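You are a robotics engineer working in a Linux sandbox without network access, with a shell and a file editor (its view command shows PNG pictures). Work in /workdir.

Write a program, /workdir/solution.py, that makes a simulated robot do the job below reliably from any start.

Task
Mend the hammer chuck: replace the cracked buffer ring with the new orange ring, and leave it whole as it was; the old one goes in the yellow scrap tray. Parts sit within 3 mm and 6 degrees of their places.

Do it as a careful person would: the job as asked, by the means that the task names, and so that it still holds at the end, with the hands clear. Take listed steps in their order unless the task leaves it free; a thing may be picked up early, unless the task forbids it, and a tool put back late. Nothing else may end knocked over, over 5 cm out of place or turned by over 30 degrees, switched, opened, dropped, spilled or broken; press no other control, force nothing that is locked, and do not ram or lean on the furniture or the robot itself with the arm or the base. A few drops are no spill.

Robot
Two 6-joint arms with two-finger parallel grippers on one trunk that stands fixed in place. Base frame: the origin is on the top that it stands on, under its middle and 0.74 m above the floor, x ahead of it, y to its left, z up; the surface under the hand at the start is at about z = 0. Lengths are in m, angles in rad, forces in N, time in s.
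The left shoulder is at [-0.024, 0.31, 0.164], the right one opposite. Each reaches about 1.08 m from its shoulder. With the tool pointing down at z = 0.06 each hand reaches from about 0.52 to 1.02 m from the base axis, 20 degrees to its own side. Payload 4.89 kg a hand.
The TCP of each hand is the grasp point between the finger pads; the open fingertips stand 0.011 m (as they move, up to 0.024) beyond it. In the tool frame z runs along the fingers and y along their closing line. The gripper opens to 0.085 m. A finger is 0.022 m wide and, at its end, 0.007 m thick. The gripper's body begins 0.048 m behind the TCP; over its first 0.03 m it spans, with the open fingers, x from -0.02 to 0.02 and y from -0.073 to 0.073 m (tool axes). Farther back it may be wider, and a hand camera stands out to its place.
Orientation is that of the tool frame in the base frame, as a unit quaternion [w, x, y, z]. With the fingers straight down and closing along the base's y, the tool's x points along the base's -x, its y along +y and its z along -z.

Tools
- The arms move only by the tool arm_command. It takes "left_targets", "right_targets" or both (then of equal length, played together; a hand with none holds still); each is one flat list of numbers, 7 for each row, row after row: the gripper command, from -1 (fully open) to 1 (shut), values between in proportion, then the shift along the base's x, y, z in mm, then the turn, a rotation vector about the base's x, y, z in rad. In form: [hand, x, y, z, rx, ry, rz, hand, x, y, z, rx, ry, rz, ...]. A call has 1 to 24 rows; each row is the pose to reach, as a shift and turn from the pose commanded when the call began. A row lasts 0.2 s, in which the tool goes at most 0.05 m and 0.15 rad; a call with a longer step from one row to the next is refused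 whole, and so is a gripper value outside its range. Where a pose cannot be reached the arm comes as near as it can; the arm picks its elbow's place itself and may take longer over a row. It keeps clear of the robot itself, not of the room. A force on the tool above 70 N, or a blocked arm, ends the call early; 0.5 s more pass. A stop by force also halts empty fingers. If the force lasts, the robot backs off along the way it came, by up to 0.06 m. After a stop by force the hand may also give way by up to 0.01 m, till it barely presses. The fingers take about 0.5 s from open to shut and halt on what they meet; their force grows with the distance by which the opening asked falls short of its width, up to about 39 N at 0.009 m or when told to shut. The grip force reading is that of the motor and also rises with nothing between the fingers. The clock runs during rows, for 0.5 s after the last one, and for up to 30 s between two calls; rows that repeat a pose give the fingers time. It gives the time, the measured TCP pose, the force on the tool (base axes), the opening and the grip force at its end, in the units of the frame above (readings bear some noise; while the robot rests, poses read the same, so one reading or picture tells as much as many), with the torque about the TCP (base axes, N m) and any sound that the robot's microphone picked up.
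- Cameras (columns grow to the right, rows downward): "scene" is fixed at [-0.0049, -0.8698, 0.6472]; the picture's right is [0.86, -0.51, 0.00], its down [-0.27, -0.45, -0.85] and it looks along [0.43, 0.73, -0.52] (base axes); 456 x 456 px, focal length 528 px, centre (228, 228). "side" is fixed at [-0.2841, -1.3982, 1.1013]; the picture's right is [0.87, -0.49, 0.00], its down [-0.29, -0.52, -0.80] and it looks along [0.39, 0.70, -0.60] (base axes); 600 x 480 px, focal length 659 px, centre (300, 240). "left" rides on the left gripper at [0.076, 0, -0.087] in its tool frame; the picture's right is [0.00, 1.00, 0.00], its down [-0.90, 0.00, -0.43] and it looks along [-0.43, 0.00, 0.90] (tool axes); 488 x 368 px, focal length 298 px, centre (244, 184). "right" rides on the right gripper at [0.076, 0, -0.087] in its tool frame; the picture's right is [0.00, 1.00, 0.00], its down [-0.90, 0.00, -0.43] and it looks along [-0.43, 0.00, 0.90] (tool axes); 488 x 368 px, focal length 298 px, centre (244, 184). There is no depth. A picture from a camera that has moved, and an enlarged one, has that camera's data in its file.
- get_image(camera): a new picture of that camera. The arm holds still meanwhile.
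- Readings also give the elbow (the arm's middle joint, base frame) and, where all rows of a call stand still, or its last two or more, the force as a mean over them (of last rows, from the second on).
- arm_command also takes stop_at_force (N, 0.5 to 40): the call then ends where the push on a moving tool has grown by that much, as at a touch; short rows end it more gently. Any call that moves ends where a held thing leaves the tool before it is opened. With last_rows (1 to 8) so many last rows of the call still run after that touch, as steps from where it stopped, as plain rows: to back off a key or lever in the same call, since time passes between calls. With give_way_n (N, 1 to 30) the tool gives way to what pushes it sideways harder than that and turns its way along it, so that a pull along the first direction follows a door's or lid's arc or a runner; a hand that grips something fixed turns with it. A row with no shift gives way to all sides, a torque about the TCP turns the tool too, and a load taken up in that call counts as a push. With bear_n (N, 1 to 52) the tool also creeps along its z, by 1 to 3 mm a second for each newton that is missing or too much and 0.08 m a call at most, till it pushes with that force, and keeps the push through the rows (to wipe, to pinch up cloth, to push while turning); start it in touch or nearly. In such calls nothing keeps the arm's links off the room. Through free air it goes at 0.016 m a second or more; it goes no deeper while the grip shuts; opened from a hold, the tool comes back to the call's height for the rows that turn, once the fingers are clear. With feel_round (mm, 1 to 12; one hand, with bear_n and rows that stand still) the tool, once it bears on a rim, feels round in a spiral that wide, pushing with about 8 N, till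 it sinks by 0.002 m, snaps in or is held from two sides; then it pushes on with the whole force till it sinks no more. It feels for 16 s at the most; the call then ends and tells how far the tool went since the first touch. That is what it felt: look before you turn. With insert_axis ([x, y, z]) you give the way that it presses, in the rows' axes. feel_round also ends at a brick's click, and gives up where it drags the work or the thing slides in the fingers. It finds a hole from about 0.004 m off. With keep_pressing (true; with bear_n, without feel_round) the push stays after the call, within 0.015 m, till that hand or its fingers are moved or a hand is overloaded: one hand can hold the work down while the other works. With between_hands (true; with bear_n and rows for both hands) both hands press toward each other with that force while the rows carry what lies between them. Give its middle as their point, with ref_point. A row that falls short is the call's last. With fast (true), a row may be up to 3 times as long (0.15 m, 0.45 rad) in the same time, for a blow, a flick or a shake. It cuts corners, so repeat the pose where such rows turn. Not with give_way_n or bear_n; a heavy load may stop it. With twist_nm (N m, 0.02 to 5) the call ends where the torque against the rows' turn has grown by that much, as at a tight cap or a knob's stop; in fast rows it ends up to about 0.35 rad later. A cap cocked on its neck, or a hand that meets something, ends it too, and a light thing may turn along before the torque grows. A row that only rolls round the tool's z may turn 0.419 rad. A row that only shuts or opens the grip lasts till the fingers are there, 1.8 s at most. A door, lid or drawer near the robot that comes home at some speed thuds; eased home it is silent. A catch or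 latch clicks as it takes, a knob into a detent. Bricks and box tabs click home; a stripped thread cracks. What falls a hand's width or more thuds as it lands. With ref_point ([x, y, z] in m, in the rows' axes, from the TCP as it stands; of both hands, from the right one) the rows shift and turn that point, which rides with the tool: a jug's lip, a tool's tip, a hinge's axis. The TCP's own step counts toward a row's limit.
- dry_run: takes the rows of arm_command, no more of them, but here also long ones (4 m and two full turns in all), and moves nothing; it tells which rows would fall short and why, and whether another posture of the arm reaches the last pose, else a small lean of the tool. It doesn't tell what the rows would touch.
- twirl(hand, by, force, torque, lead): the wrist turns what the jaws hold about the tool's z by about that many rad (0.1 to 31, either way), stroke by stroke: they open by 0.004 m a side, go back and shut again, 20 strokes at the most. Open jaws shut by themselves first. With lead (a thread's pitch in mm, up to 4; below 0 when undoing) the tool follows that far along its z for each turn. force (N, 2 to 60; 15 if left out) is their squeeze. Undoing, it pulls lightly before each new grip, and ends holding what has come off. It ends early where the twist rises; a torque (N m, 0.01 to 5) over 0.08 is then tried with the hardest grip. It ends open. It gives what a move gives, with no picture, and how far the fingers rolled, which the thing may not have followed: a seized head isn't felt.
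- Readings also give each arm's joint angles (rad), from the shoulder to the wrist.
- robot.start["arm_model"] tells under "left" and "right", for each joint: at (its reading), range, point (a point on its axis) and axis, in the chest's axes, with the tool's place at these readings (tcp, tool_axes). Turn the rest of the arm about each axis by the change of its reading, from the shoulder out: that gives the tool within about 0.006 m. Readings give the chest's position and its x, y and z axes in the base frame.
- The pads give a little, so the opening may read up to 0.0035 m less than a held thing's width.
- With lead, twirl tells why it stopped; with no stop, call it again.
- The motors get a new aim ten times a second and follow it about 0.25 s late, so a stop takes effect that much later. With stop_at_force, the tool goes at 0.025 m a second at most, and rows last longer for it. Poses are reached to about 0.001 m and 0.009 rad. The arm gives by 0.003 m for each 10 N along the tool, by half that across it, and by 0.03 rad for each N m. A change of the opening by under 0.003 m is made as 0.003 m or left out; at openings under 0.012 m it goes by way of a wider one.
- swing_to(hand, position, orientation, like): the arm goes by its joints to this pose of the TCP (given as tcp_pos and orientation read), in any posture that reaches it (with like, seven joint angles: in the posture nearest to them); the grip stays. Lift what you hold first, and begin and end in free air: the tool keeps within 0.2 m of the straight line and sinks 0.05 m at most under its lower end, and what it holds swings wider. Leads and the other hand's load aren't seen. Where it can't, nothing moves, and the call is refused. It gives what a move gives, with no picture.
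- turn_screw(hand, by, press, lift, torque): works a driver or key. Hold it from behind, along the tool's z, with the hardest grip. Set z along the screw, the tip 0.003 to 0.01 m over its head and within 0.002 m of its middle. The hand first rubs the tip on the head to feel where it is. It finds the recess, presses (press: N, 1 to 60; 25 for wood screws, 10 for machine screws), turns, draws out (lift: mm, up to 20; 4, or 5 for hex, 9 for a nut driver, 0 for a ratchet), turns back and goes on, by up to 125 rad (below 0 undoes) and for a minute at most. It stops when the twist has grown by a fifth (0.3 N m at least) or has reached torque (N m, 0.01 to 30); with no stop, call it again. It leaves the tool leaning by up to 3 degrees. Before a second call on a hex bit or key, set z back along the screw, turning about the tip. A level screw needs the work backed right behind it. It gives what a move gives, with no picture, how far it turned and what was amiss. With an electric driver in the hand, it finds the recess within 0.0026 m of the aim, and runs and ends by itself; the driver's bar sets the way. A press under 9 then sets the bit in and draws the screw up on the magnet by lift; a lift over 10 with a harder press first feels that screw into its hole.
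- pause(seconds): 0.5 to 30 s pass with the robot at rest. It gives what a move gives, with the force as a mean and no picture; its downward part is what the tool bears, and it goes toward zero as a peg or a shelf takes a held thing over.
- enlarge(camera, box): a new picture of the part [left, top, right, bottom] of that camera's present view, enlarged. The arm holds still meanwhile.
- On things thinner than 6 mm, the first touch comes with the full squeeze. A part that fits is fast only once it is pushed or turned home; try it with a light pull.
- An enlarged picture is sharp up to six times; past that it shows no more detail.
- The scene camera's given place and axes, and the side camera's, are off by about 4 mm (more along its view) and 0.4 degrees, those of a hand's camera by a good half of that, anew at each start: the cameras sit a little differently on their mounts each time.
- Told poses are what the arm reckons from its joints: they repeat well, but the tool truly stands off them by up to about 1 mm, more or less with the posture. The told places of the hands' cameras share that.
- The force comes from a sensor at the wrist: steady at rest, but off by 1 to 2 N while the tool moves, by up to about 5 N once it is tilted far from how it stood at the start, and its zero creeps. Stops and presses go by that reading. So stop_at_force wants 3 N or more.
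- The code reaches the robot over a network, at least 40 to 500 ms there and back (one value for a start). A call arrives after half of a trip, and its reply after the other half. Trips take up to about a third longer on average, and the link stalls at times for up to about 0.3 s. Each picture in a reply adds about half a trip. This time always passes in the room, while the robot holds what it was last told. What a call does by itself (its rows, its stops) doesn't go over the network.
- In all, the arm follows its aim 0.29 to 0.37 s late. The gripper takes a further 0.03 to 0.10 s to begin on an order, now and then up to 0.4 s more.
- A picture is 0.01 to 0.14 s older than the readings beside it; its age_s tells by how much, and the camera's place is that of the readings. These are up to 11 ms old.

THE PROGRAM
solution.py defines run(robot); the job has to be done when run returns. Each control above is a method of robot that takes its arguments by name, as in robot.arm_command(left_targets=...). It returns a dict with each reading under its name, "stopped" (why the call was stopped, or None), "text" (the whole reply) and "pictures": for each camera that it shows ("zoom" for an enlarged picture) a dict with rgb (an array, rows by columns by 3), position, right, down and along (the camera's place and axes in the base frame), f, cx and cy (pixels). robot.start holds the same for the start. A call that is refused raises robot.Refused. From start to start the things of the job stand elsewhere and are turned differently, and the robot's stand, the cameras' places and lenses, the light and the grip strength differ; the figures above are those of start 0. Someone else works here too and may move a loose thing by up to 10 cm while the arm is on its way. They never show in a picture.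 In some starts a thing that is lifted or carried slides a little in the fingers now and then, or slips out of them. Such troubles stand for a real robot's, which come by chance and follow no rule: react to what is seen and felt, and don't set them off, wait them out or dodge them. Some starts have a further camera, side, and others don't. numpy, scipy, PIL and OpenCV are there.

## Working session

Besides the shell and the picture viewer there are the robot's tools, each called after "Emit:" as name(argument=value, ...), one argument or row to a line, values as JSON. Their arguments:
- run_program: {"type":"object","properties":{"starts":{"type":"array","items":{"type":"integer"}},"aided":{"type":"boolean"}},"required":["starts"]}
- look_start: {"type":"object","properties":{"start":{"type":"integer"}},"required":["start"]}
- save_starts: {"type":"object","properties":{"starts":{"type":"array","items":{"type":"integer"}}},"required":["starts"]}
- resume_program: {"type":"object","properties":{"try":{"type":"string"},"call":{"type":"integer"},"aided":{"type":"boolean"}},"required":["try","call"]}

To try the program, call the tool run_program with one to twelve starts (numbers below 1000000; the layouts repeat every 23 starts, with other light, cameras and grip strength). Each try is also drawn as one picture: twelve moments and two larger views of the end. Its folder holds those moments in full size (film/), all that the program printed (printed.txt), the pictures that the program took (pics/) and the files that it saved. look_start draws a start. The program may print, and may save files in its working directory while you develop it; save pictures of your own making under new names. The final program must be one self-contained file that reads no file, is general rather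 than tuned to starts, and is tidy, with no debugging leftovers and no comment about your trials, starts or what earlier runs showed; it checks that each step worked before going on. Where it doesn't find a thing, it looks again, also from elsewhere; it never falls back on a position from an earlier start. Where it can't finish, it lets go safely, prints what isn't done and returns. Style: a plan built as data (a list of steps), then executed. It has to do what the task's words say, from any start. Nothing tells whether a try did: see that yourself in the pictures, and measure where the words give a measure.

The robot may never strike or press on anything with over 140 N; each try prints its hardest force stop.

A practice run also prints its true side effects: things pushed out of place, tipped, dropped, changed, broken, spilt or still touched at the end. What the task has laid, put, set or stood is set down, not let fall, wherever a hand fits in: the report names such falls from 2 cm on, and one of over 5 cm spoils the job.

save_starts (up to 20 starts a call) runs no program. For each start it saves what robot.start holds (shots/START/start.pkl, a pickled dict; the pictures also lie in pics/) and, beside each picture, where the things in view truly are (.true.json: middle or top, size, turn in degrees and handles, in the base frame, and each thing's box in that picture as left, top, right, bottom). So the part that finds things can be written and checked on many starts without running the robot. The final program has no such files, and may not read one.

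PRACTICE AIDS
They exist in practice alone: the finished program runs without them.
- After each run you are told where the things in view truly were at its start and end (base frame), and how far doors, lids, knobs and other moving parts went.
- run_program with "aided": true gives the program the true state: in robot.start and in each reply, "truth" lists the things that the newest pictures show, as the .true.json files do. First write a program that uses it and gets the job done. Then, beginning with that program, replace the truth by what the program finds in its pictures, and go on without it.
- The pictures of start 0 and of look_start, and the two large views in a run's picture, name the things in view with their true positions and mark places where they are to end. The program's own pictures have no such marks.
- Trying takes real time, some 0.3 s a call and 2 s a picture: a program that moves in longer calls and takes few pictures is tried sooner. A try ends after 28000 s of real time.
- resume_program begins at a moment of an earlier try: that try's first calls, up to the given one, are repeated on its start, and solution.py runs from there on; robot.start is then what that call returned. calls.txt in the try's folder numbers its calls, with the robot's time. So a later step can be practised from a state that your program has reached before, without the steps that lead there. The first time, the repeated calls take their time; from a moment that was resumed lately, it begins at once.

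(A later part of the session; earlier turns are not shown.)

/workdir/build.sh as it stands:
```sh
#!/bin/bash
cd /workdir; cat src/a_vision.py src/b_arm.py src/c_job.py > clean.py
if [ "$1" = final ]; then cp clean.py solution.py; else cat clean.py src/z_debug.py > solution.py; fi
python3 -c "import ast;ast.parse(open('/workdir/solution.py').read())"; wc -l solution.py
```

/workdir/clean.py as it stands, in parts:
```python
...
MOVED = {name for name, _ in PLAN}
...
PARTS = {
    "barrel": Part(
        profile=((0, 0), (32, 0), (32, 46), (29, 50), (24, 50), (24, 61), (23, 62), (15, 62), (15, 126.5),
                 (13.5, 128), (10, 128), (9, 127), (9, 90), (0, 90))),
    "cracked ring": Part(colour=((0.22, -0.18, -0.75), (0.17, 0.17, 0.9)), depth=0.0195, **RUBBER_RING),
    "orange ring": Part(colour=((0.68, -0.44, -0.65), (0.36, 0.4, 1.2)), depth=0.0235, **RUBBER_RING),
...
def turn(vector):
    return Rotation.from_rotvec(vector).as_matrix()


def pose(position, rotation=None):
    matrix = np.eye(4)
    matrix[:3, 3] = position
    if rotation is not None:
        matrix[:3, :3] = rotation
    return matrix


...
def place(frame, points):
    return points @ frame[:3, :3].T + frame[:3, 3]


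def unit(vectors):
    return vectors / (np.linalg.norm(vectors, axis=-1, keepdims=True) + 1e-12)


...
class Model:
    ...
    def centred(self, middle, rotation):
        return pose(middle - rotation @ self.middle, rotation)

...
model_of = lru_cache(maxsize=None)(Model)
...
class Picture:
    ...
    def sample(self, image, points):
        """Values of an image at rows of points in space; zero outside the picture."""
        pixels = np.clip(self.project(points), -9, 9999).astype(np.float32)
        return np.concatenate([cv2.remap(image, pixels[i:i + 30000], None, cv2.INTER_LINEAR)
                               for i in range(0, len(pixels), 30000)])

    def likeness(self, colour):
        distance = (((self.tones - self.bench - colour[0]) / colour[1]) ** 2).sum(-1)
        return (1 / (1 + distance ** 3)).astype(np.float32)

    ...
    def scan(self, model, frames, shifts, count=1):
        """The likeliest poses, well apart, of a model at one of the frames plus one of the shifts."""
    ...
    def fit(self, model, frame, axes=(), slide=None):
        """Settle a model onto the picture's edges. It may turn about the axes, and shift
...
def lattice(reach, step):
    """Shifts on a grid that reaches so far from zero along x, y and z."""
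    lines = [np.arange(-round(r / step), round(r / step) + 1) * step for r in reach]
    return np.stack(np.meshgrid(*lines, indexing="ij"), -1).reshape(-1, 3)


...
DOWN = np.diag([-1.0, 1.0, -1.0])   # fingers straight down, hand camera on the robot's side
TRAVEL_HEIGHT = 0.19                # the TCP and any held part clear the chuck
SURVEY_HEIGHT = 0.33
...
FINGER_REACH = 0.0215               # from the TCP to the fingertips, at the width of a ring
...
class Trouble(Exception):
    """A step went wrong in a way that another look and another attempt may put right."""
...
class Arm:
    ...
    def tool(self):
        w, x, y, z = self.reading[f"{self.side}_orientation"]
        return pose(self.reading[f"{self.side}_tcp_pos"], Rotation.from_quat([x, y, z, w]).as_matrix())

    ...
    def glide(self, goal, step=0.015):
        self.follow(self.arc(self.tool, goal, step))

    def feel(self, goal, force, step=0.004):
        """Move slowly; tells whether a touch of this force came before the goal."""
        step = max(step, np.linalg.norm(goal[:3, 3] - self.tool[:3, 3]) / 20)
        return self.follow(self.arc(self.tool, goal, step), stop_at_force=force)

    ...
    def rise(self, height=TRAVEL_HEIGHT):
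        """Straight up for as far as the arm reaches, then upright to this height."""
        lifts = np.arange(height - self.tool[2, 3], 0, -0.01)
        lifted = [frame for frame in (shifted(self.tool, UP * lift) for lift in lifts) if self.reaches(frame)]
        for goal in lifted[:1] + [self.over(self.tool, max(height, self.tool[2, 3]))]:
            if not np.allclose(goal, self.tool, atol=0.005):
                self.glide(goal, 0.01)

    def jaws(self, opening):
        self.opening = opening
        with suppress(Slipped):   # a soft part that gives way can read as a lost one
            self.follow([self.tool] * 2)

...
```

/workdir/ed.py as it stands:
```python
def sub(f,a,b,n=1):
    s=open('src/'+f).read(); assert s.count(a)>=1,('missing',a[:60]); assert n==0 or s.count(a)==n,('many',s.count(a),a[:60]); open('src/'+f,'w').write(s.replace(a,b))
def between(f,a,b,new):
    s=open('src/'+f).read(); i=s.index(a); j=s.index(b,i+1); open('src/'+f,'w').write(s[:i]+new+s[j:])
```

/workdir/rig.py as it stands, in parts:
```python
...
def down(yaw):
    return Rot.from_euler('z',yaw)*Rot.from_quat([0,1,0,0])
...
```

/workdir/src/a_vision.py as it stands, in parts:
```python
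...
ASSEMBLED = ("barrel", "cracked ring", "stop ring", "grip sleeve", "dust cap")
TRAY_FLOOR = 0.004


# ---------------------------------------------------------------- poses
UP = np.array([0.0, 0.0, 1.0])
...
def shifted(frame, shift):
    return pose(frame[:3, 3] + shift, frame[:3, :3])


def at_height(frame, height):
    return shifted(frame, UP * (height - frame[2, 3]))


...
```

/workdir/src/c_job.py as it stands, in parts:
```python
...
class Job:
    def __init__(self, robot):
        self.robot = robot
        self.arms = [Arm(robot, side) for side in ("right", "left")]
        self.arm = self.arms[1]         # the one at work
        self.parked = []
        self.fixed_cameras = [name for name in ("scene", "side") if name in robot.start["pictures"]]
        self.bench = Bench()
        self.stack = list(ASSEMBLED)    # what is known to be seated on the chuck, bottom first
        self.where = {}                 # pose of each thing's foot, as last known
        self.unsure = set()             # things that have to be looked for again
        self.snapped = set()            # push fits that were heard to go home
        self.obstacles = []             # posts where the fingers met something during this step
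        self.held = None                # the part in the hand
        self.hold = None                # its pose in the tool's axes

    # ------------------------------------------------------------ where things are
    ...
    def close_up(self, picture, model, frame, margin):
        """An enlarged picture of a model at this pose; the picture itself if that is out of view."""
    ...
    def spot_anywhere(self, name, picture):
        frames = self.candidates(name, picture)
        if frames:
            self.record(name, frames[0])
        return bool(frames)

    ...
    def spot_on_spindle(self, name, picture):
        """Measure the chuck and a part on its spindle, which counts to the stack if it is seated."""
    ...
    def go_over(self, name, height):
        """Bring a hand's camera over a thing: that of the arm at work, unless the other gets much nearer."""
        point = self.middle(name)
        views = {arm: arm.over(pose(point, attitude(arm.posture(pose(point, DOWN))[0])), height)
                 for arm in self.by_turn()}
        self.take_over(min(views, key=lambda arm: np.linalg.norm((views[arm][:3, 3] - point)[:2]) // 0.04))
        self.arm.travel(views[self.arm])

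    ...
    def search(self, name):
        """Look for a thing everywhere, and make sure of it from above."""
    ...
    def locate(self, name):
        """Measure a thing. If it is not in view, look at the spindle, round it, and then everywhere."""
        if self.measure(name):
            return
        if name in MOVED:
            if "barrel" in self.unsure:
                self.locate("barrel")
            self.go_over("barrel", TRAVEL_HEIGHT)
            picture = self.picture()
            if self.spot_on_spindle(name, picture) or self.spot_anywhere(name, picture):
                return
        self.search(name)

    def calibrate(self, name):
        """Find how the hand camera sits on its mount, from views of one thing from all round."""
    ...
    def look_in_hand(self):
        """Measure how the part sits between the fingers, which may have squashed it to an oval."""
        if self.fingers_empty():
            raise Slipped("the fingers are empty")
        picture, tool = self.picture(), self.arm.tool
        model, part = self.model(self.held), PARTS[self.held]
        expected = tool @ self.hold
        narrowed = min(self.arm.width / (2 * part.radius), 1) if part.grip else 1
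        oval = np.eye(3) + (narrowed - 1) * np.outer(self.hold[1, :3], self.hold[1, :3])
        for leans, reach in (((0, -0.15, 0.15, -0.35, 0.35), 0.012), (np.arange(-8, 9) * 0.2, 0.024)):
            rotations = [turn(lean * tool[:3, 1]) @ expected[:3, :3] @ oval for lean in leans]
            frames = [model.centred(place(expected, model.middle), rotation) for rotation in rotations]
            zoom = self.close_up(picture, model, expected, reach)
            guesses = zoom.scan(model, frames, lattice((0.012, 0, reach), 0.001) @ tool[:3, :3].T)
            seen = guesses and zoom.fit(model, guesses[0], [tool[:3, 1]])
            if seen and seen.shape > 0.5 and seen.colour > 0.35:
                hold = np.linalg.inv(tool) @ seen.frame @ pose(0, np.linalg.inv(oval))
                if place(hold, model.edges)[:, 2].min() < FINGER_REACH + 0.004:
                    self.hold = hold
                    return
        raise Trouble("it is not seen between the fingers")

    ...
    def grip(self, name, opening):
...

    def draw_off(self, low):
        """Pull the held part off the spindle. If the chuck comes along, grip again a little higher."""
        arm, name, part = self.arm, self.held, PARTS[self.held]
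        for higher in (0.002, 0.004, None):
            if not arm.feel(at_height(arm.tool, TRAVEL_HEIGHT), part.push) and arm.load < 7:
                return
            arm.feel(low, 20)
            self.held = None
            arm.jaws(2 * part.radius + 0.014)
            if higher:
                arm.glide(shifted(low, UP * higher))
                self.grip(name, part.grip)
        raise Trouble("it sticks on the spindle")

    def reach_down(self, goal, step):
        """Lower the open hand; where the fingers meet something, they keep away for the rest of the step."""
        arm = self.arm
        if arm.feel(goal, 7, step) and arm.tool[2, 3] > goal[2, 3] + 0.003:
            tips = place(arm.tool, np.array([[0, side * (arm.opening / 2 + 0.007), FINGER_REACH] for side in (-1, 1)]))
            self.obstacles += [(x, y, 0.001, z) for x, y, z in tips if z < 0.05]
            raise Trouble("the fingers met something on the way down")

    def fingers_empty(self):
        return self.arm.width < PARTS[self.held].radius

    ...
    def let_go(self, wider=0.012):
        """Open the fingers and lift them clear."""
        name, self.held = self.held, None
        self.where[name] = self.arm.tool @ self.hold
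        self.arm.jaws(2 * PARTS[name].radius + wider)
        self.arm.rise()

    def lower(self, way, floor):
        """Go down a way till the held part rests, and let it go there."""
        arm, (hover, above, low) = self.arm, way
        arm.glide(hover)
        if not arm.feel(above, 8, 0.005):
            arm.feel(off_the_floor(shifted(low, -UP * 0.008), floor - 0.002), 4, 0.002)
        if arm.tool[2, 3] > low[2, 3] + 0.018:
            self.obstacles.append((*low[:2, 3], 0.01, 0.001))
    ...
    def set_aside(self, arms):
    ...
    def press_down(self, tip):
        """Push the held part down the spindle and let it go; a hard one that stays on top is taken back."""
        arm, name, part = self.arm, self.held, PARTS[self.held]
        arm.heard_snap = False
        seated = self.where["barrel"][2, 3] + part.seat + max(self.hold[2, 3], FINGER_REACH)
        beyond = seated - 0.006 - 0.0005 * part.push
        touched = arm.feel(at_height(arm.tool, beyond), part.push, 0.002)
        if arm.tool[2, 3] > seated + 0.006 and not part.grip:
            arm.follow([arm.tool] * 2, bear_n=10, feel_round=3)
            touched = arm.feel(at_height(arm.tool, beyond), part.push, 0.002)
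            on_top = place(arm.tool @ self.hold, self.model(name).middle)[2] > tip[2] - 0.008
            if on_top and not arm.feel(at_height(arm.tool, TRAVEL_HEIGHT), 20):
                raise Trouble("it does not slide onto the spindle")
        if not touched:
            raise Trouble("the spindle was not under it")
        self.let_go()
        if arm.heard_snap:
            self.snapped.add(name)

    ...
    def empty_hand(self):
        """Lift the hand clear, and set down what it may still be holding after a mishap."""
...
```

```bash
cd /workdir && sed -n 90,354p src/a_vision.py
```

```text
def pose(position, rotation=None):
    matrix = np.eye(4)
    matrix[:3, 3] = position
    if rotation is not None:
        matrix[:3, :3] = rotation
    return matrix


def shifted(frame, shift):
    return pose(frame[:3, 3] + shift, frame[:3, :3])


def at_height(frame, height):
    return shifted(frame, UP * (height - frame[2, 3]))


def place(frame, points):
    return points @ frame[:3, :3].T + frame[:3, 3]


def unit(vectors):
    return vectors / (np.linalg.norm(vectors, axis=-1, keepdims=True) + 1e-12)


def wrap(angle):
    return (angle + np.pi) % (2 * np.pi) - np.pi


def swing(start, end):
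    """The shortest turn, as a rotation vector, from one direction to another."""
    normal = np.cross(start, end)
    return unit(normal) * np.arctan2(np.linalg.norm(normal), start @ end)


# ---------------------------------------------------------------- seeing

class Model:
    """The edges and the coloured skin of some parts; others may stand with them and hide them."""

    CELL = 0.25  # mm

    def __init__(self, names, others=()):
        foot = min(PARTS[name].seat for name in names)
        outlines = {name: np.array(PARTS[name].profile) + [0, 1000 * (PARTS[name].seat - foot)]
                    for name in names + others}
        self.core = np.array(PARTS[names[0]].core) / 1000
        self.low = min(outline[:, 1].min() for outline in outlines.values()) - 2
        solid = np.zeros((600, 200), np.uint8)
        for outline in outlines.values():
            cv2.fillPoly(solid, [np.round((outline - [0, self.low]) / self.CELL).astype(np.int32)], 1)
        self.solid = cv2.erode(solid, np.ones((3, 3), np.uint8)) > 0
        self.sides = np.vstack([np.hstack([outlines[name], np.roll(outlines[name], -1, 0)])
                                for name in names]) / 1000
        rims = [self.rim(r, z, 48) for r, z in self.sides[:, :2] if r > 0]
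        self.edges, self.tangents = (np.vstack(column) for column in zip(*rims))
        self.skins = {}
        for name in names if len(names) == 1 or not others else ():   # of a covered stack only edges count
            following = np.roll(outlines[name], -1, 0)
            middles = (outlines[name] + following)[np.linalg.norm(following - outlines[name], axis=1) > 4] / 2000
            skin = np.vstack([self.rim(r, z, 12)[0] for r, z in middles])
            if PARTS[name].colour and self.in_sight(skin, np.array([0.15, 0, 0.3])).sum() >= 6:
                self.skins[name] = skin
        top = self.sides[:, 1].max()
        self.middle = np.array([0, 0, top / 2])
        self.size = np.hypot(self.sides[:, 0].max() + np.hypot(*self.core), top / 2)

    def rim(self, radius, height, count):
        """Points and tangents of the curve that one point of the profile sweeps."""
        angles = (np.arange(count) + 0.5) * 2 * np.pi / count
        out = np.column_stack([np.cos(angles), np.sin(angles)])
        if self.core.any():
            corners = np.sign(out[count // 8::count // 4]) * self.core
            shares = (np.arange(count // 4)[:, None] + 0.5) / (count // 4)
            spans = np.roll(corners, -1, 0) - corners
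            out = np.repeat(unit(spans[:, ::-1] * [1, -1]), count // 4, 0)
            flat = (corners[:, None] + shares * spans[:, None]).reshape(-1, 2) + radius * out
        else:
            flat = radius * out
        return (np.column_stack([flat, np.full(count, height)]),
                np.column_stack([-out[:, 1], out[:, 0], np.zeros(count)]))

    def centred(self, middle, rotation):
        return pose(middle - rotation @ self.middle, rotation)

    def lying(self, point, rotation):
        """The pose in which it rests, turned like this, with its middle over a point."""
        frame = self.centred(point, rotation)
        return shifted(frame, UP * (point[2] - place(frame, self.edges)[:, 2].min()))

    def flanks(self, eye):
        """Points and tangents of the straight lines along which round faces turn out of sight."""
        points, tangents = [np.zeros((0, 3))], [np.zeros((0, 3))]
        for r0, z0, r1, z1 in self.sides:
            if z1 - z0 < 0.005 or self.core.any():
                continue
            cosine = (r0 + (r1 - r0) * (eye[2] - z0) / (z1 - z0)) / (np.hypot(*eye[:2]) + 1e-9)
            for sign in (-1, 1) if abs(cosine) < 1 else ():
                angle = np.arctan2(eye[1], eye[0]) + sign * np.arccos(cosine)
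                ends = [np.array([r * np.cos(angle), r * np.sin(angle), z]) for r, z in ((r0, z0), (r1, z1))]
                points.append(np.linspace(*ends, int((z1 - z0) / 0.003) + 2)[1:-1])
                tangents.append(np.tile(unit(ends[1] - ends[0]), (len(points[-1]), 1)))
        return np.vstack(points), np.vstack(tangents)

    def in_sight(self, points, eye):
        rays = points[:, None] + unit(eye - points)[:, None] * np.geomspace(0.0008, 0.11, 30)[:, None]
        radius = np.linalg.norm(np.maximum(np.abs(rays[..., :2]) - self.core, 0), axis=-1)
        row = np.clip((1000 * rays[..., 2] - self.low) / self.CELL + 0.5, 0, self.solid.shape[0] - 1)
        column = np.clip(1000 * radius / self.CELL + 0.5, 0, self.solid.shape[1] - 1)
        return ~self.solid[row.astype(int), column.astype(int)].any(1)

    def outline(self, frame, camera):
        """The edges that a camera sees of the model at this pose, in the model's axes."""
        eye = place(np.linalg.inv(frame), camera)
        points, tangents = (np.vstack(pair) for pair in zip((self.edges, self.tangents), self.flanks(eye)))
        seen = self.in_sight(points, eye)
        return points[seen], tangents[seen]


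model_of = lru_cache(maxsize=None)(Model)


@dataclass
class Sighting:
    frame: np.ndarray   # pose of the thing's foot
    shape: float        # how well the picture's edges follow the model's, at most 1
    colour: float       # share of its skin that has the right colour
    eye: np.ndarray     # pose of the camera

    @property
    def score(self):
        return self.shape * self.colour


class Picture:
    def __init__(self, shot, camera=None, mount=np.eye(4), bench=None):
        self.camera = camera
        axes = np.column_stack([shot["right"], shot["down"], shot["along"]])
        self.frame = pose(shot["position"], axes) @ mount
        self.focal, self.centre = shot["f"], np.array([shot["cx"], shot["cy"]]) - 0.5
        self.log = np.log(np.asarray(shot["rgb"], np.float32) + 8)
        self.size = np.array(self.log.shape[1::-1])
        red, green, blue = cv2.split(cv2.GaussianBlur(self.log, (0, 0), 0.8))
        self.tones = np.dstack([red - green, blue - green, green])
        self.bench = self.commonest_grey() if bench is None else bench

    def commonest_grey(self):
        tones = self.tones[::4, ::4].reshape(-1, 3)
        grey = tones[(np.abs(tones[:, :2]).max(1) < 0.35) & (tones[:, 2] > np.percentile(tones[:, 2], 40))]
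        return np.median(grey if len(grey) else tones, axis=0)

    def project(self, points):
        local = (points - self.frame[:3, 3]) @ self.frame[:3, :3]
        return self.centre + self.focal * local[..., :2] / np.maximum(local[..., 2:], 1e-4)

    def scale(self, point):
        """Pixels to a metre at this point."""
        return self.focal / np.linalg.norm(point - self.frame[:3, 3])

    def sample(self, image, points):
        """Values of an image at rows of points in space; zero outside the picture."""
        pixels = np.clip(self.project(points), -9, 9999).astype(np.float32)
        return np.concatenate([cv2.remap(image, pixels[i:i + 30000], None, cv2.INTER_LINEAR)
                               for i in range(0, len(pixels), 30000)])

    def likeness(self, colour):
        distance = (((self.tones - self.bench - colour[0]) / colour[1]) ** 2).sum(-1)
        return (1 / (1 + distance ** 3)).astype(np.float32)

    def edge_field(self, blur, sharp=False):
        """Edge normals as doubled angles, of unit length or (sharp) longest on the edge's crest."""
        smooth = cv2.GaussianBlur(self.log, (0, 0), blur)
        dy, dx = (blur * slope for slope in np.gradient(smooth, axis=(0, 1)))
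        xx, yy, xy = (dx * dx).sum(-1), (dy * dy).sum(-1), (dx * dy).sum(-1)
        weight = (xx + yy + 0.02 ** 2) ** (-0.75 if sharp else -1.0)
        return np.dstack([(xx - yy) * weight, 2 * xy * weight]).astype(np.float32)

    def edge_normals(self, frame, points, tangents):
        run = unit(self.project(place(frame, points + 1e-4 * tangents)) - self.project(place(frame, points)))
        return np.column_stack([run[:, 1] ** 2 - run[:, 0] ** 2, -2 * run[:, 0] * run[:, 1]])

    def colour_share(self, model, frame, shifts):
        share = np.ones(len(shifts))
        for name, skin in model.skins.items():
            seen = skin[model.in_sight(skin, place(np.linalg.inv(frame), self.frame[:3, 3]))]
            if len(seen) >= 6:
                likeness = self.likeness(PARTS[name].colour)
                share = np.minimum(share, self.sample(likeness, place(frame, seen) + shifts[:, None]).mean(1))
        return share

    def scan(self, model, frames, shifts, count=1):
        """The likeliest poses, well apart, of a model at one of the frames plus one of the shifts."""
        step = np.linalg.norm(shifts[1] - shifts[0])
        field = self.edge_field(np.clip(0.4 * step * self.scale(frames[0][:3, 3] + shifts.mean(0)), 1, 4))
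        likeness = {name: self.likeness(PARTS[name].colour) for name in list(model.skins)[-1:]}
        found = []
        for frame in frames:
            share = np.ones(len(shifts))
            for name, image in likeness.items():
                share = self.sample(image, place(frame, model.skins[name][::5]) + shifts[:, None]).mean(1)
            likely = np.flatnonzero(share > max(0.3, 0.6 * share.max()))
            blocks = np.round(shifts[likely] / 0.04) @ [1, 1e3, 1e6]
            for block in np.unique(blocks):
                group = likely[blocks == block]
                middle = shifted(frame, shifts[group].mean(0))
                points, tangents = model.outline(middle, self.frame[:3, 3])
                if len(points):
                    edges = self.sample(field, place(frame, points) + shifts[group][:, None])
                    score = (edges * self.edge_normals(middle, points, tangents)).sum(-1).mean(1) * share[group]
                    found.append((score.max(), shifted(frame, shifts[group[score.argmax()]])))
        best = []
        for _, frame in sorted(found, key=lambda entry: -entry[0]):
            if len(best) < count and all(np.linalg.norm(frame[:3, 3] - other[:3, 3]) > 0.03 for other in best):
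                best.append(frame)
        return best

    def fit(self, model, frame, axes=(), slide=None):
        """Settle a model onto the picture's edges. It may turn about the axes, and shift
        freely or only along slide."""
        scale = self.scale(frame[:3, 3])
        spins = np.reshape(axes, (-1, 3)) / model.size / 1000
        ray = unit(place(frame, model.middle) - self.frame[:3, 3])
        ways = (np.eye(3) + 3 * np.outer(ray, ray) if slide is None else slide[None]) / 1000
        for blur in (max(1.2, 0.0007 * scale), max(0.9, 0.00025 * scale)):
            start, field = frame, self.edge_field(blur, sharp=True)
            points, tangents = model.outline(start, self.frame[:3, 3])
            if len(points) < 10:
                return Sighting(frame, 0, 0, self.frame)
            normals = self.edge_normals(start, points, tangents)

            def moved(x):
                rotation = turn(x[len(ways):] @ spins) @ start[:3, :3]
                return model.centred(place(start, model.middle) + x[:len(ways)] @ ways, rotation)

            def misfit(x):
                return 1e-4 * x @ x - (self.sample(field, place(moved(x), points)[None]) * normals).sum(-1).mean()

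            freedoms = len(ways) + len(spins)
            simplex = np.vstack([np.zeros(freedoms), np.eye(freedoms)]) * 1000 * blur / scale
            frame = moved(minimize(misfit, simplex[0], method="Nelder-Mead",
                                   options={"initial_simplex": simplex, "xatol": 0.02, "fatol": 1e-4}).x)
        shape = (self.sample(self.edge_field(blur), place(frame, points)[None]) * normals).sum(-1).mean()
        return Sighting(frame, shape, self.colour_share(model, frame, np.zeros((1, 3)))[0], self.frame)


def rests(name):
    """The attitudes in which a thing can come to rest."""
    if name == "barrel":
        return [np.eye(3)]
    if name == "tray":
        return [turn(UP * yaw) for yaw in np.arange(0, np.pi, 0.13)]
    upright = [np.eye(3)] if PARTS[name].two_faced else [np.eye(3), turn([np.pi, 0, 0])]
    yaws = np.arange(0, len(upright) * np.pi, np.pi / 10)
    return upright + [turn(UP * yaw) @ turn([0, np.pi / 2, 0]) for yaw in yaws]


def tilts(angle, count=8):
    """Turns by this angle about level axes all round."""
    return [turn(angle * np.array([np.cos(yaw), np.sin(yaw), 0])) for yaw in np.arange(count) * 2 * np.pi / count]


def lattice(reach, step):
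    """Shifts on a grid that reaches so far from zero along x, y and z."""
    lines = [np.arange(-round(r / step), round(r / step) + 1) * step for r in reach]
    return np.stack(np.meshgrid(*lines, indexing="ij"), -1).reshape(-1, 3)
```

```bash
cd /workdir && grep -nE "^ *(27[3-9]|28[0-9]|29[0-6])\b" runs/032_start18/calls.txt | cut -c1-100 | head -12; python3 - <<'E'
import re,glob
# map call number -> picture file by order
def picmap(d):
    calls=[int(m.group(1)) for l in open(d+'/log.txt') for m in [re.match(r'\s+#(\d+) (get_image|enlarge)',l)] if m]
    files=sorted(f for f in glob.glob(d+'/pics/*.png') if not f.split('/')[-1].startswith('000'))
    return calls,files
for d in ('runs/032_start18','runs/032_start20'):
    c,f=picmap(d); print(len(c),len(f), f[:6], c[:6])
E
```

```text
273:273 411.0 s arm_command
274:274 411.2 s get_image
275:275 411.5 s enlarge
276:276 414.3 s arm_command
277:277 414.5 s get_image
278:278 414.8 s enlarge
279:279 417.6 s arm_command
280:280 417.8 s get_image
281:281 418.0 s enlarge
282:282 420.9 s arm_command
283:283 421.1 s get_image
284:284 421.3 s enlarge
166 166 ['runs/032_start18/pics/001_scene.png', 'runs/032_start18/pics/002_zoom.png', 'runs/032_start18/pics/003_zoom.png', 'runs/032_start18/pics/004_zoom.png', 'runs/032_start18/pics/005_scene.png', 'runs/032_start18/pics/006_zoom.png'] [1, 2, 3, 4, 5, 6]
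142 142 ['runs/032_start20/pics/001_scene.png', 'runs/032_start20/pics/002_zoom.png', 'runs/032_start20/pics/003_zoom.png', 'runs/032_start20/pics/004_zoom.png', 'runs/032_start20/pics/005_scene.png', 'runs/032_start20/pics/006_zoom.png'] [1, 2, 3, 4, 5, 6]
```

```bash
cd /workdir && cat > pic.py <<'E'
import re,glob,sys,subprocess
def picmap(d):
    calls=[int(m.group(1)) for l in open(d+'/log.txt') for m in [re.match(r'\s+#(\d+) (get_image|enlarge)',l)] if m]
    files=sorted(f for f in glob.glob(d+'/pics/*.png') if not f.split('/')[-1].startswith('000'))
    return dict(zip(calls,files))
if __name__=='__main__':
    fs=[]
    for a in sys.argv[2:]:
        if not a.isdigit(): m=picmap('runs/'+a)
        else: fs.append(m[int(a)])
    from PIL import Image,ImageDraw
    n=int(sys.argv[1]); S=1200//n
    ims=[Image.open(f).convert('RGB') for f in fs]
    ims=[i.resize((int(i.width*S/max(i.size)),int(i.height*S/max(i.size)))) for i in ims]
    h=max(i.height for i in ims)
    M=Image.new('RGB',(S*n,h*((len(ims)+n-1)//n)))
    for k,(i,f) in enumerate(zip(ims,fs)):
        M.paste(i,((k%n)*S,(k//n)*h)); ImageDraw.Draw(M).text(((k%n)*S+3,(k//n)*h+3),f[5:],fill=(255,0,255))
    M.save('/workdir/m.png')
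E
python3 pic.py 3 032_start18 278 281 284 296 032_start20 263 268
```

```text
(no output)
```

View /workdir/m.png

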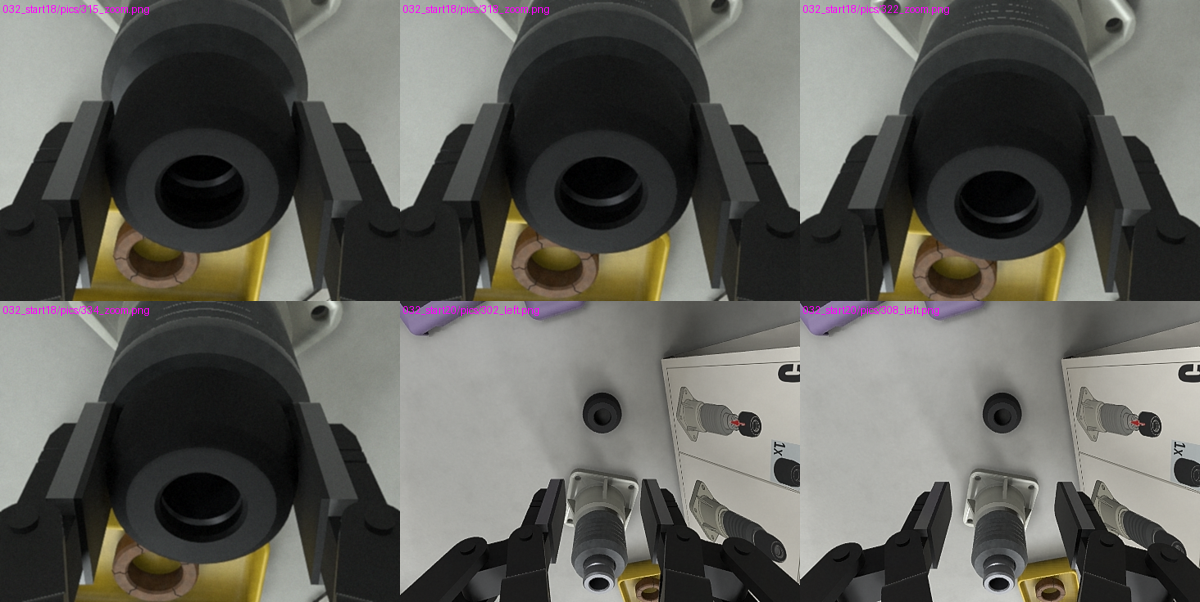

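```bash
cd /workdir && cat > t9.py <<'E'
import json,sys,numpy as np
from PIL import Image
from clean import *
from pic import picmap
def load(f):
    j=json.load(open(f[:-3]+'json')); j=dict(j); j['rgb']=np.array(Image.open(f).convert('RGB')); return j
m=picmap('runs/032_start18')
print(json.load(open(m[280][:-3]+'json'))); print(json.load(open(m[281][:-3]+'json')))
E
python3 t9.py; grep calibrate runs/032_start18/log.txt; cat t8.py | head -30
```

```text
{'position': [0.2967, -0.1466, 0.2232], 'right': [0.8661, 0.4998, -0.0081], 'down': [0.4531, -0.7782, 0.4348], 'along': [0.2109, -0.3803, -0.9005], 'f': 298.2, 'cx': 244.0, 'cy': 184.0, 'age_s': 0.033}
{'position': [0.2967, -0.1466, 0.2232], 'right': [0.8661, 0.4998, -0.008], 'down': [0.4531, -0.7783, 0.4347], 'along': [0.211, -0.3802, -0.9005], 'f': 634.4, 'cx': 248.3, 'cy': 63.8, 'age_s': 0.025}
calibrate ['barrel'] (0.2 -0.1 1.3)(0.4 0.1 -0.1) 1.0s
import glob,time,json,numpy as np
from PIL import Image
exec(open('clean.py').read())
def load(f):
    j=json.load(open(f[:-4]+'.json')); j['rgb']=np.array(Image.open(f).convert('RGB')); return j
d='runs/026_start10'; F=sorted(glob.glob(d+'/pics/*.png'),key=lambda x:int(x.split('/')[-1].split('_')[0]))
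job=Job.__new__(Job); job.stack=['barrel']; job.where={}
n=0
for f in F:
    k=int(f.split('/')[-1].split('_')[0])
    if 'zoom' not in f: base=f; continue
    if k<200: continue
    z=Picture(load(f),bench=Picture(load(base)).bench); px=z.project(np.array([.292,-.194,.023]))
    if (np.abs(px/z.size-0.5)>0.2).any(): continue
    job.close_up=lambda *a: z; t=time.time()
    s=job.sight('orange ring',z,pose([.285,-.19,0]))
    print(f.split('/')[-1],base.split('_')[-1],z.frame[:3,3].round(2),s and (np.round(1000*place(s.frame,job.model('orange ring').middle)),round(np.degrees(np.arccos(s.frame[2,2]))),round(s.shape,2),round(s.colour,2)),'%.1fs'%(time.time()-t)); n+=1
    if n>17: break
```

```bash
cd /workdir && cat > t9.py <<'E'
import json,sys,numpy as np
from PIL import Image
from clean import *
from pic import picmap
def load(f):
    j=json.load(open(f[:-3]+'json')); j=dict(j); j['rgb']=np.array(Image.open(f).convert('RGB')); return j
CAM=pose([0.076,0,-0.087],np.column_stack([[0,1,0],unit(np.array([-0.904,0,-0.428])),unit(np.array([-0.428,0,0.904]))]))
m=picmap('runs/032_start18'); mount=pose(np.array([.2,-.1,1.3])/1000,turn(np.array([.4,.1,-.1])/1000))
model=model_of(('dust cap',))
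for n in (277,280,283,286,289,292):
    p0=Picture(load(m[n])); tool=p0.frame@np.linalg.inv(CAM)
    z=Picture(load(m[n+1]),None,mount,p0.bench)
    exp=tool@pose(np.array([.4,.7,24.3 if n<283 else 22])/1000,DOWN)
    s=z.fit(model,exp,[tool[:3,1]])
    print(n,'bench',p0.bench.round(2),'from expected',(np.linalg.inv(tool)@s.frame)[:3,3].round(4)*1000,round(s.shape,2),round(s.colour,2))
    frames=[model.centred(place(exp,model.middle),turn(l*tool[:3,1])@exp[:3,:3]) for l in (0,-.15,.15,-.35,.35)]
    sh=lattice((0.012,0,0.012),0.001)@tool[:3,:3].T
    for fr in frames[:3]:
        g=z.scan(model,[fr],sh); s=z.fit(model,g[0],[tool[:3,1]])
        print('    scan',(np.linalg.inv(tool)@g[0])[:3,3].round(4)*1000,(np.linalg.inv(tool)@s.frame)[:3,3].round(4)*1000,round(s.shape,2),round(s.colour,2))
    like=z.likeness(PARTS['dust cap'].colour)
    share=z.sample(like,place(frames[0],model.skins['dust cap'][::5])+sh[:,None]).mean(1); print('    share at exp',share[len(sh)//2].round(2),share.max().round(2))
E
python3 t9.py
```

```text
277 bench [-0.03 -0.03  5.18] from expected [ 0.4 -0.2 25.5] 0.75 0.85
    scan [ 3.4  0.7 22.3] [ 0.4 -0.2 25.6] 0.75 0.85
    scan [-9.4  0.7 34.2] [ 0.4 -0.2 25.6] 0.73 0.85
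    scan [14.2  0.7 13.2] [13.6 -0.3 13.5] 0.51 0.79
    share at exp 0.83 0.98
280 bench [-0.03 -0.03  5.36] from expected [ 0.9 -0.2 25.1] 0.64 0.82
    scan [ 0.4  0.7 25.3] [ 1.  -0.2 25. ] 0.63 0.82
    scan [-7.4  0.7 31.2] [-3.  -0.2 24.3] 0.47 0.67
    scan [11.2  0.7 16.2] [ 9.  -0.7 18.3] 0.54 0.82
    share at exp 0.77 0.91
283 bench [-0.03 -0.03  5.27] from expected [ 5.8 -0.9 20. ] 0.6 0.76
    scan [-1.6  0.7 27. ] [ 0.5 -0.3 25. ] 0.7 0.82
    scan [-10.4   0.7  33.9] [ 0.6 -0.3 24.9] 0.69 0.82
    scan [ 8.2  0.7 18.9] [ 5.1 -1.  20.5] 0.61 0.74
    share at exp 0.72 0.91
286 bench [-0.03 -0.04  5.17] from expected [-0.8 -0.4 23.5] 0.69 0.81
    scan [-1.6  0.7 24. ] [-0.8 -0.4 23.5] 0.68 0.81
    scan [-12.4   0.7  32.9] [-0.8 -0.4 23.5] 0.67 0.81
    scan [ 8.2  0.7 15.9] [ 5.  -1.1 18.2] 0.61 0.75
    share at exp 0.81 0.92
289 bench [-0.03 -0.04  5.25] from expected [-0.7 -0.4 22.6] 0.7 0.81
    scan [ 1.4  0.7 20. ] [ 5.7 -1.  16.9] 0.62 0.77
    scan [-13.4   0.7  32.9] [-0.8 -0.4 22.7] 0.68 0.81
    scan [ 7.2  0.7 15.9] [ 5.7 -1.  17. ] 0.63 0.77
    share at exp 0.78 0.91
292 bench [-0.03 -0.04  5.2 ] from expected [-1.  -0.4 22.9] 0.71 0.81
    scan [-2.6  0.7 24. ] [-1.  -0.4 22.9] 0.71 0.81
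    scan [-13.4   0.7  31.9] [-0.9 -0.4 22.8] 0.7 0.81
    scan [ 8.2  0.7 14.9] [ 5.  -1.  17.4] 0.61 0.73
    share at exp 0.77 0.93
```

```bash
cd /workdir && for d in runs/032_start* runs/031_start9; do echo "== $d"; awk '/stop_at_force.: 12/{if(prev ~ /w4[2-5]/){print substr($0,1,150); n=1; next}} n>0 && /^   #[0-9]+ t/{print substr($0,1,130); n--; m=1; next} m>0 && /^look_in_hand/{print substr($0,1,110); m=0} /^   #[0-9]+ t/{prev=$0}' $d/log.txt; done | sed 's/stopped in row/row/; s/{.stop_at_force.: 12}//' | cut -c1-135
```

```text
== runs/032_start11
   #407 t636 l (334.1 7.0 141.1) F [-1.0, 0.8, 2.1] w45.1 gf3.4   
   #408 t638 l (334.3 7.1 140.0) F [-0.2, 0.4, -0.6] w47.5 gf0.0   
look_in_hand [] TROUBLE it is not seen between the fingers
== runs/032_start13
   #217 t304 l (377.7 -146.9 141.4) F [-1.1, 0.1, 2.5] w42.8 gf2.4  row 11 (left hand): the held thing left the tool; 
   #218 t306 l (377.7 -146.9 141.2) F [-0.8, -0.1, 0.4] w46.8 gf0.0   
look_in_hand [] TROUBLE it is not seen between the fingers
== runs/032_start14
   #192 t274 r (401.9 -286.4 140.9) F [-0.2, 0.2, 2.2] w44.6 gf2.5   
   #193 t275 r (401.9 -286.4 140.8) F [0.0, 0.1, 0.0] w47.5 gf0.7   
look_in_hand [] orange ring hold (0.9 -0.0 18.8) lean -16.5 w47.5 ERR(-0.0 -1.0 -0.7) tilt16 0.2s
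   #245 t346 r (401.2 -287.0 142.4) F [-0.2, 0.6, 1.3] w43.6 gf3.8  row 11 (right hand): the held thing left the tool;
   #246 t347 r (401.2 -287.0 142.4) F [-0.2, 0.7, 0.1] w47.2 gf0.1   
look_in_hand [] TROUBLE it is not seen between the fingers
== runs/032_start16
   #199 t324 r (396.9 -280.6 141.2) F [0.0, 0.5, 1.8] w44.8 gf1.8   
   #200 t326 r (396.5 -280.4 140.7) F [-0.7, 0.1, 1.1] w48.4 gf1.9   
look_in_hand [] orange ring hold (-0.7 0.6 22.2) lean 5.3 w48.4 ERR(-0.6 1.2 -0.5) tilt8 0.2s
== runs/032_start17
   #173 t278 l (407.1 -351.4 142.0) F [1.0, -0.4, 0.9] w42.8 gf2.9  row 11 (left hand): the held thing left the tool; 
   #174 t280 l (407.1 -351.4 141.9) F [0.7, 0.0, -0.4] w46.7 gf0.7   
look_in_hand [] orange ring hold (1.3 0.8 18.1) lean -7.8 w46.7 ERR(-1.2 1.6 -0.7) tilt8 0.2s
== runs/032_start18
   #175 t275 l (332.4 -212.9 142.3) F [-2.3, -1.5, 2.6] w44.4 gf3.3   
   #176 t277 l (332.2 -212.9 142.3) F [0.1, 0.5, -0.1] w47.7 gf2.3   
look_in_hand [] orange ring hold (-0.6 0.9 25.9) lean -1.7 w47.7 ERR(0.1 1.6 -0.3) tilt3 0.2s
== runs/032_start19
   #172 t329 r (303.6 -385.6 142.3) F [0.9, 2.5, 3.1] w44.4 gf3.3   
   #173 t331 r (303.6 -385.5 141.1) F [-0.1, 0.1, 0.4] w48.0 gf2.5   
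look_in_hand [] orange ring hold (-1.2 -0.2 24.5) lean 4.5 w48.0 ERR(-0.2 0.1 0.4) tilt6 0.2s
== runs/032_start20
   #171 t312 l (433.6 -182.8 141.8) F [-0.3, 0.9, 3.5] w43.3 gf5.3   
   #172 t314 l (433.7 -182.9 141.7) F [0.5, 0.2, -0.4] w46.8 gf0.1   
look_in_hand [] orange ring hold (-2.4 -0.3 21.9) lean -4.4 w46.8 ERR(-2.2 -0.4 3.2) tilt7 0.2s
== runs/031_start9
   #62 t314 l (401.8 -203.3 145.5) F [0.3, -0.4, 2.0] w44.1 gf2.3  row 9 (left hand): the held thing left the tool; th
   #63 t316 l (401.9 -203.2 190.0) F [0.1, -0.3, -0.6] w44.1 gf1.9   
look_in_hand [] orange ring hold (1.4 -1.5 19.6) lean -0.2 w27.9 ERR(1.8 -1.2 -1.8) tilt1 0.2s
   #103 t370 l (402.7 -202.6 143.7) F [1.2, 0.0, 0.5] w42.4 gf3.0  row 10 (left hand): the held thing left the tool; t
   #104 t372 l (402.4 -202.7 190.4) F [0.7, 0.1, -0.6] w42.4 gf2.7   
look_in_hand [] orange ring hold (1.2 -1.3 17.6) lean -1.4 w27.9 ERR(2.0 -1.1 -1.3) tilt1 0.2s
   #144 t428 l (402.1 -203.3 141.3) F [-0.3, 0.1, 3.2] w44.3 gf3.7   
   #145 t429 l (402.1 -203.1 140.0) F [0.2, -0.2, 0.4] w47.3 gf0.0   
look_in_hand [] orange ring hold (-1.8 -1.5 73.5) lean 15.8 w47.3 ERR(-0.2 -1.4 -4.2) tilt0 0.3s
   #208 t514 l (402.8 -203.3 142.1) F [0.4, -0.6, 2.0] w44.3 gf2.2   
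   #209 t515 l (402.7 -203.3 140.6) F [0.0, 0.0, 0.3] w48.1 gf1.4   
look_in_hand [] orange ring hold (1.4 -1.3 19.3) lean -9.1 w48.1 ERR(0.7 -1.2 -0.2) tilt9 0.2s
   #274 t606 l (404.0 -203.3 141.8) F [-0.1, 0.3, 2.8] w44.7 gf3.2   
   #275 t608 l (403.5 -203.2 140.6) F [0.2, 0.3, 0.1] w48.1 gf1.3   
look_in_hand [] orange ring hold (1.7 -1.5 23.1) lean -7.8 w48.1 ERR(1.2 -1.2 -0.5) tilt8 0.2s
   #338 t696 l (402.8 -204.9 140.6) F [0.4, 0.1, 2.4] w44.3 gf3.2   
   #339 t698 l (402.9 -205.0 139.4) F [0.6, 0.4, 0.0] w48.1 gf2.4   
look_in_hand [] orange ring hold (-0.7 -1.2 21.4) lean -0.4 w48.1 ERR(0.7 -0.7 0.0) tilt3 0.2s
   #399 t783 l (403.9 -203.2 144.1) F [0.4, 0.3, 2.7] w44.1 gf3.4  row 9 (left hand): the held thing left the tool; th
   #400 t785 l (403.8 -202.9 189.8) F [0.4, 0.0, -0.9] w44.1 gf1.8   
look_in_hand [] orange ring hold (1.3 -1.4 19.2) lean -3.6 w27.9 ERR(1.2 -1.6 -0.9) tilt3 0.2s
   #441 t841 l (403.5 -203.6 143.6) F [0.4, 0.2, 0.6] w42.8 gf4.0  row 10 (left hand): the held thing left the tool; t
   #442 t843 l (403.4 -203.4 189.6) F [0.8, 0.3, -0.1] w42.4 gf2.9   
look_in_hand [] orange ring hold (0.9 -1.6 18.4) lean -1.1 w28.3 ERR(1.5 -1.3 -1.2) tilt1 0.2s
   #482 t898 l (403.5 -203.7 140.8) F [-0.4, 0.0, 2.4] w44.1 gf2.4   
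   #483 t900 l (403.5 -203.6 140.6) F [0.3, -0.3, -0.1] w48.1 gf1.5   
look_in_hand [] orange ring hold (1.2 -1.3 19.5) lean -12.2 w48.1 ERR(0.4 -1.2 0.0) tilt12 0.2s
   #544 t987 l (404.1 -204.2 141.6) F [0.3, -0.2, 2.0] w44.3 gf3.2   
   #545 t988 l (404.1 -204.4 140.5) F [0.9, -0.2, -0.2] w47.7 gf1.1   
look_in_hand [] orange ring hold (0.7 -1.3 29.6) lean 0.3 w47.7 ERR(1.6 -0.7 -0.9) tilt2 0.2s
   #602 t1071 l (404.0 -204.2 140.6) F [0.7, -0.1, 1.4] w44.3 gf2.8   
   #603 t1072 l (404.2 -204.3 139.2) F [0.6, -0.1, -0.2] w48.1 gf1.3   
look_in_hand [] orange ring hold (0.9 -1.3 24.8) lean -3.5 w48.1 ERR(0.7 -1.7 -0.4) tilt4 0.2s
   #660 t1156 l (404.6 -203.8 140.6) F [1.0, -0.6, 1.7] w44.3 gf2.6   
   #661 t1157 l (404.6 -203.7 140.2) F [1.3, -0.7, -0.1] w48.1 gf1.5   
look_in_hand [] orange ring hold (1.8 -1.0 21.9) lean -8.9 w48.1 ERR(0.7 -0.5 -0.3) tilt9 0.2s
```

```bash
cd /workdir && cat > e40.py <<'E'
from ed import *
sub('c_job.py','''            zoom = self.close_up(picture, model, expected, reach)
            guesses = zoom.scan(model, frames, lattice((0.012, 0, reach), 0.001) @ tool[:3, :3].T)
            seen = guesses and zoom.fit(model, guesses[0], [tool[:3, 1]])
            if seen and seen.shape > 0.5 and seen.colour > 0.35:
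''','''            zoom = self.close_up(picture, model, expected, reach)
            shifts = lattice((0.012, 0, reach), 0.001) @ tool[:3, :3].T
            guesses = [expected @ pose(0, oval)] + [best for frame in frames for best in zoom.scan(model, [frame], shifts)]
            seen = max((zoom.fit(model, guess, [tool[:3, 1]]) for guess in guesses), key=lambda fit: fit.score)
            if seen.shape > 0.5 and seen.colour > 0.35:
''')
between('c_job.py','    def draw_off(self, low):','    def reach_down(','''    def pulls_clear(self, force):
        """Pull the held part up off the spindle. If it sticks or the chuck comes along, go back down."""
        arm, low = self.arm, self.arm.tool
        if not arm.feel(at_height(low, TRAVEL_HEIGHT), force) and arm.load < 7:
            return True
        arm.feel(low, 20)
        return False

    def draw_off(self, low):
        """Take the held part off the spindle, gripping again a little higher if it does not come."""
        name, part = self.held, PARTS[self.held]
        for higher in (0.002, 0.004, None):
            if self.pulls_clear(part.push):
                return
            self.held = None
            self.arm.jaws(2 * part.radius + 0.014)
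            if higher:
                self.arm.glide(shifted(low, UP * higher))
                self.grip(name, part.grip)
        raise Trouble("it sticks on the spindle")

''')
sub('c_job.py','''            if on_top and not arm.feel(at_height(arm.tool, TRAVEL_HEIGHT), 20):
''','''            if on_top and self.pulls_clear(10):
''')
sub('c_job.py','''        self.arm.rise()
        if self.held:
            self.arm.jaws(0)
            if self.fingers_empty():
                return self.let_go()
            with suppress(Trouble):
                self.look_in_hand()
            self.set_aside([self.arm])
''','''        arm = self.arm
        if self.held and self.at_spindle() and (arm.width < SPINDLE_WIDTH + 0.004 or not self.pulls_clear(8)):
            self.let_go()
        arm.rise()
        if self.held:
            arm.jaws(0)
            if self.fingers_empty():
                return self.let_go()
            with suppress(Trouble):
                self.look_in_hand()
            self.set_aside([arm])
''')
sub('c_job.py','''    def fingers_empty(self):
''','''    def at_spindle(self):
        """Whether the fingers are down round the spindle, where they may have closed on the chuck itself."""
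        x, y, z = self.arm.tool[:3, 3] - self.where["barrel"][:3, 3]
        return np.hypot(x, y) < 0.04 and z < PARTS["barrel"].height + FINGER_REACH + 0.003

    def fingers_empty(self):
''')
sub('c_job.py','''            if self.spot_on_spindle(name, picture) or self.spot_anywhere(name, picture):
                return
''','''            if self.spot_on_spindle(name, picture) or self.spot_anywhere(name, picture):
                return
            if "barrel" in self.unsure:
                raise Trouble("the chuck is not where it was")
''')
sub('a_vision.py','TRAY_FLOOR = 0.004\n','TRAY_FLOOR = 0.004\nSPINDLE_WIDTH = 0.03\n')
E
python3 e40.py && ./build.sh && grep -n "" runs/032_start11/calls.txt | sed -n 96,103p
```

```text
1382 solution.py
96:96 145.8 s arm_command
97:97 146.0 s get_image
98:98 146.2 s enlarge
99:99 148.0 s arm_command
100:100 153.2 s arm_command
101:101 154.8 s arm_command
102:102 157.0 s arm_command
103:103 159.4 s arm_command
```

```bash
cd /workdir && cat > e41.py <<'E'
from ed import *
between('c_job.py','''        if name in MOVED:
            if "barrel" in self.unsure:''','''        self.search(name)

    def calibrate''','''        for _ in range(2 if name in MOVED else 0):
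            if "barrel" in self.unsure:
                self.locate("barrel")
            self.go_over("barrel", TRAVEL_HEIGHT)
            picture = self.picture()
            if self.spot_on_spindle(name, picture) or self.spot_anywhere(name, picture):
                return
            if "barrel" not in self.unsure:
                break
''')
between('c_job.py','''        try:
            self.empty_hand()
            self.arm.rise(SURVEY_HEIGHT)''','''

def run(robot):''','''        for _ in range(3):
            try:
                self.empty_hand()
                return self.arm.rise(SURVEY_HEIGHT)
            except Trouble as trouble:
                print(f"The hand could not be taken clear: {trouble}")
''')
E
python3 e41.py && ./build.sh && grep -n -A18 "def locate" src/c_job.py && tail -25 src/c_job.py
```

```text
1383 solution.py
239:    def locate(self, name):
240-        """Measure a thing. If it is not in view, look at the spindle, round it, and then everywhere."""
241-        if self.measure(name):
242-            return
243-        for _ in range(2 if name in MOVED else 0):
244-            if "barrel" in self.unsure:
245-                self.locate("barrel")
246-            self.go_over("barrel", TRAVEL_HEIGHT)
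247-            picture = self.picture()
248-            if self.spot_on_spindle(name, picture) or self.spot_anywhere(name, picture):
249-                return
250-            if "barrel" not in self.unsure:
251-                break
252-        self.search(name)
253-
254-    def calibrate(self, name):
255-        """Find how the hand camera sits on its mount, from views of one thing from all round."""
256-        arm, model, views = self.arm, self.model(name), []
257-        heading = arm.posture(arm.tool)[0]
                self.spot_anywhere(name, picture)
        for name in {"orange ring", "tray"} - self.where.keys():
            self.search(name)

    def finish(self):
        """Set down whatever is still held, and take the hand clear."""
        for _ in range(3):
            try:
                self.empty_hand()
                return self.arm.rise(SURVEY_HEIGHT)
            except Trouble as trouble:
                print(f"The hand could not be taken clear: {trouble}")


def run(robot):
    job, steps = Job(robot), list(PLAN)
    try:
        job.survey()
        while steps:
            job.bring(*steps[0])
            steps.pop(0)
        print("The chuck is mended and the cracked ring lies in the scrap tray.")
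    except Trouble as trouble:
        print(f"Stopped: {trouble}. Not done:", ", ".join(f"{name} to the {goal}" for name, goal in steps))
    job.finish()
```

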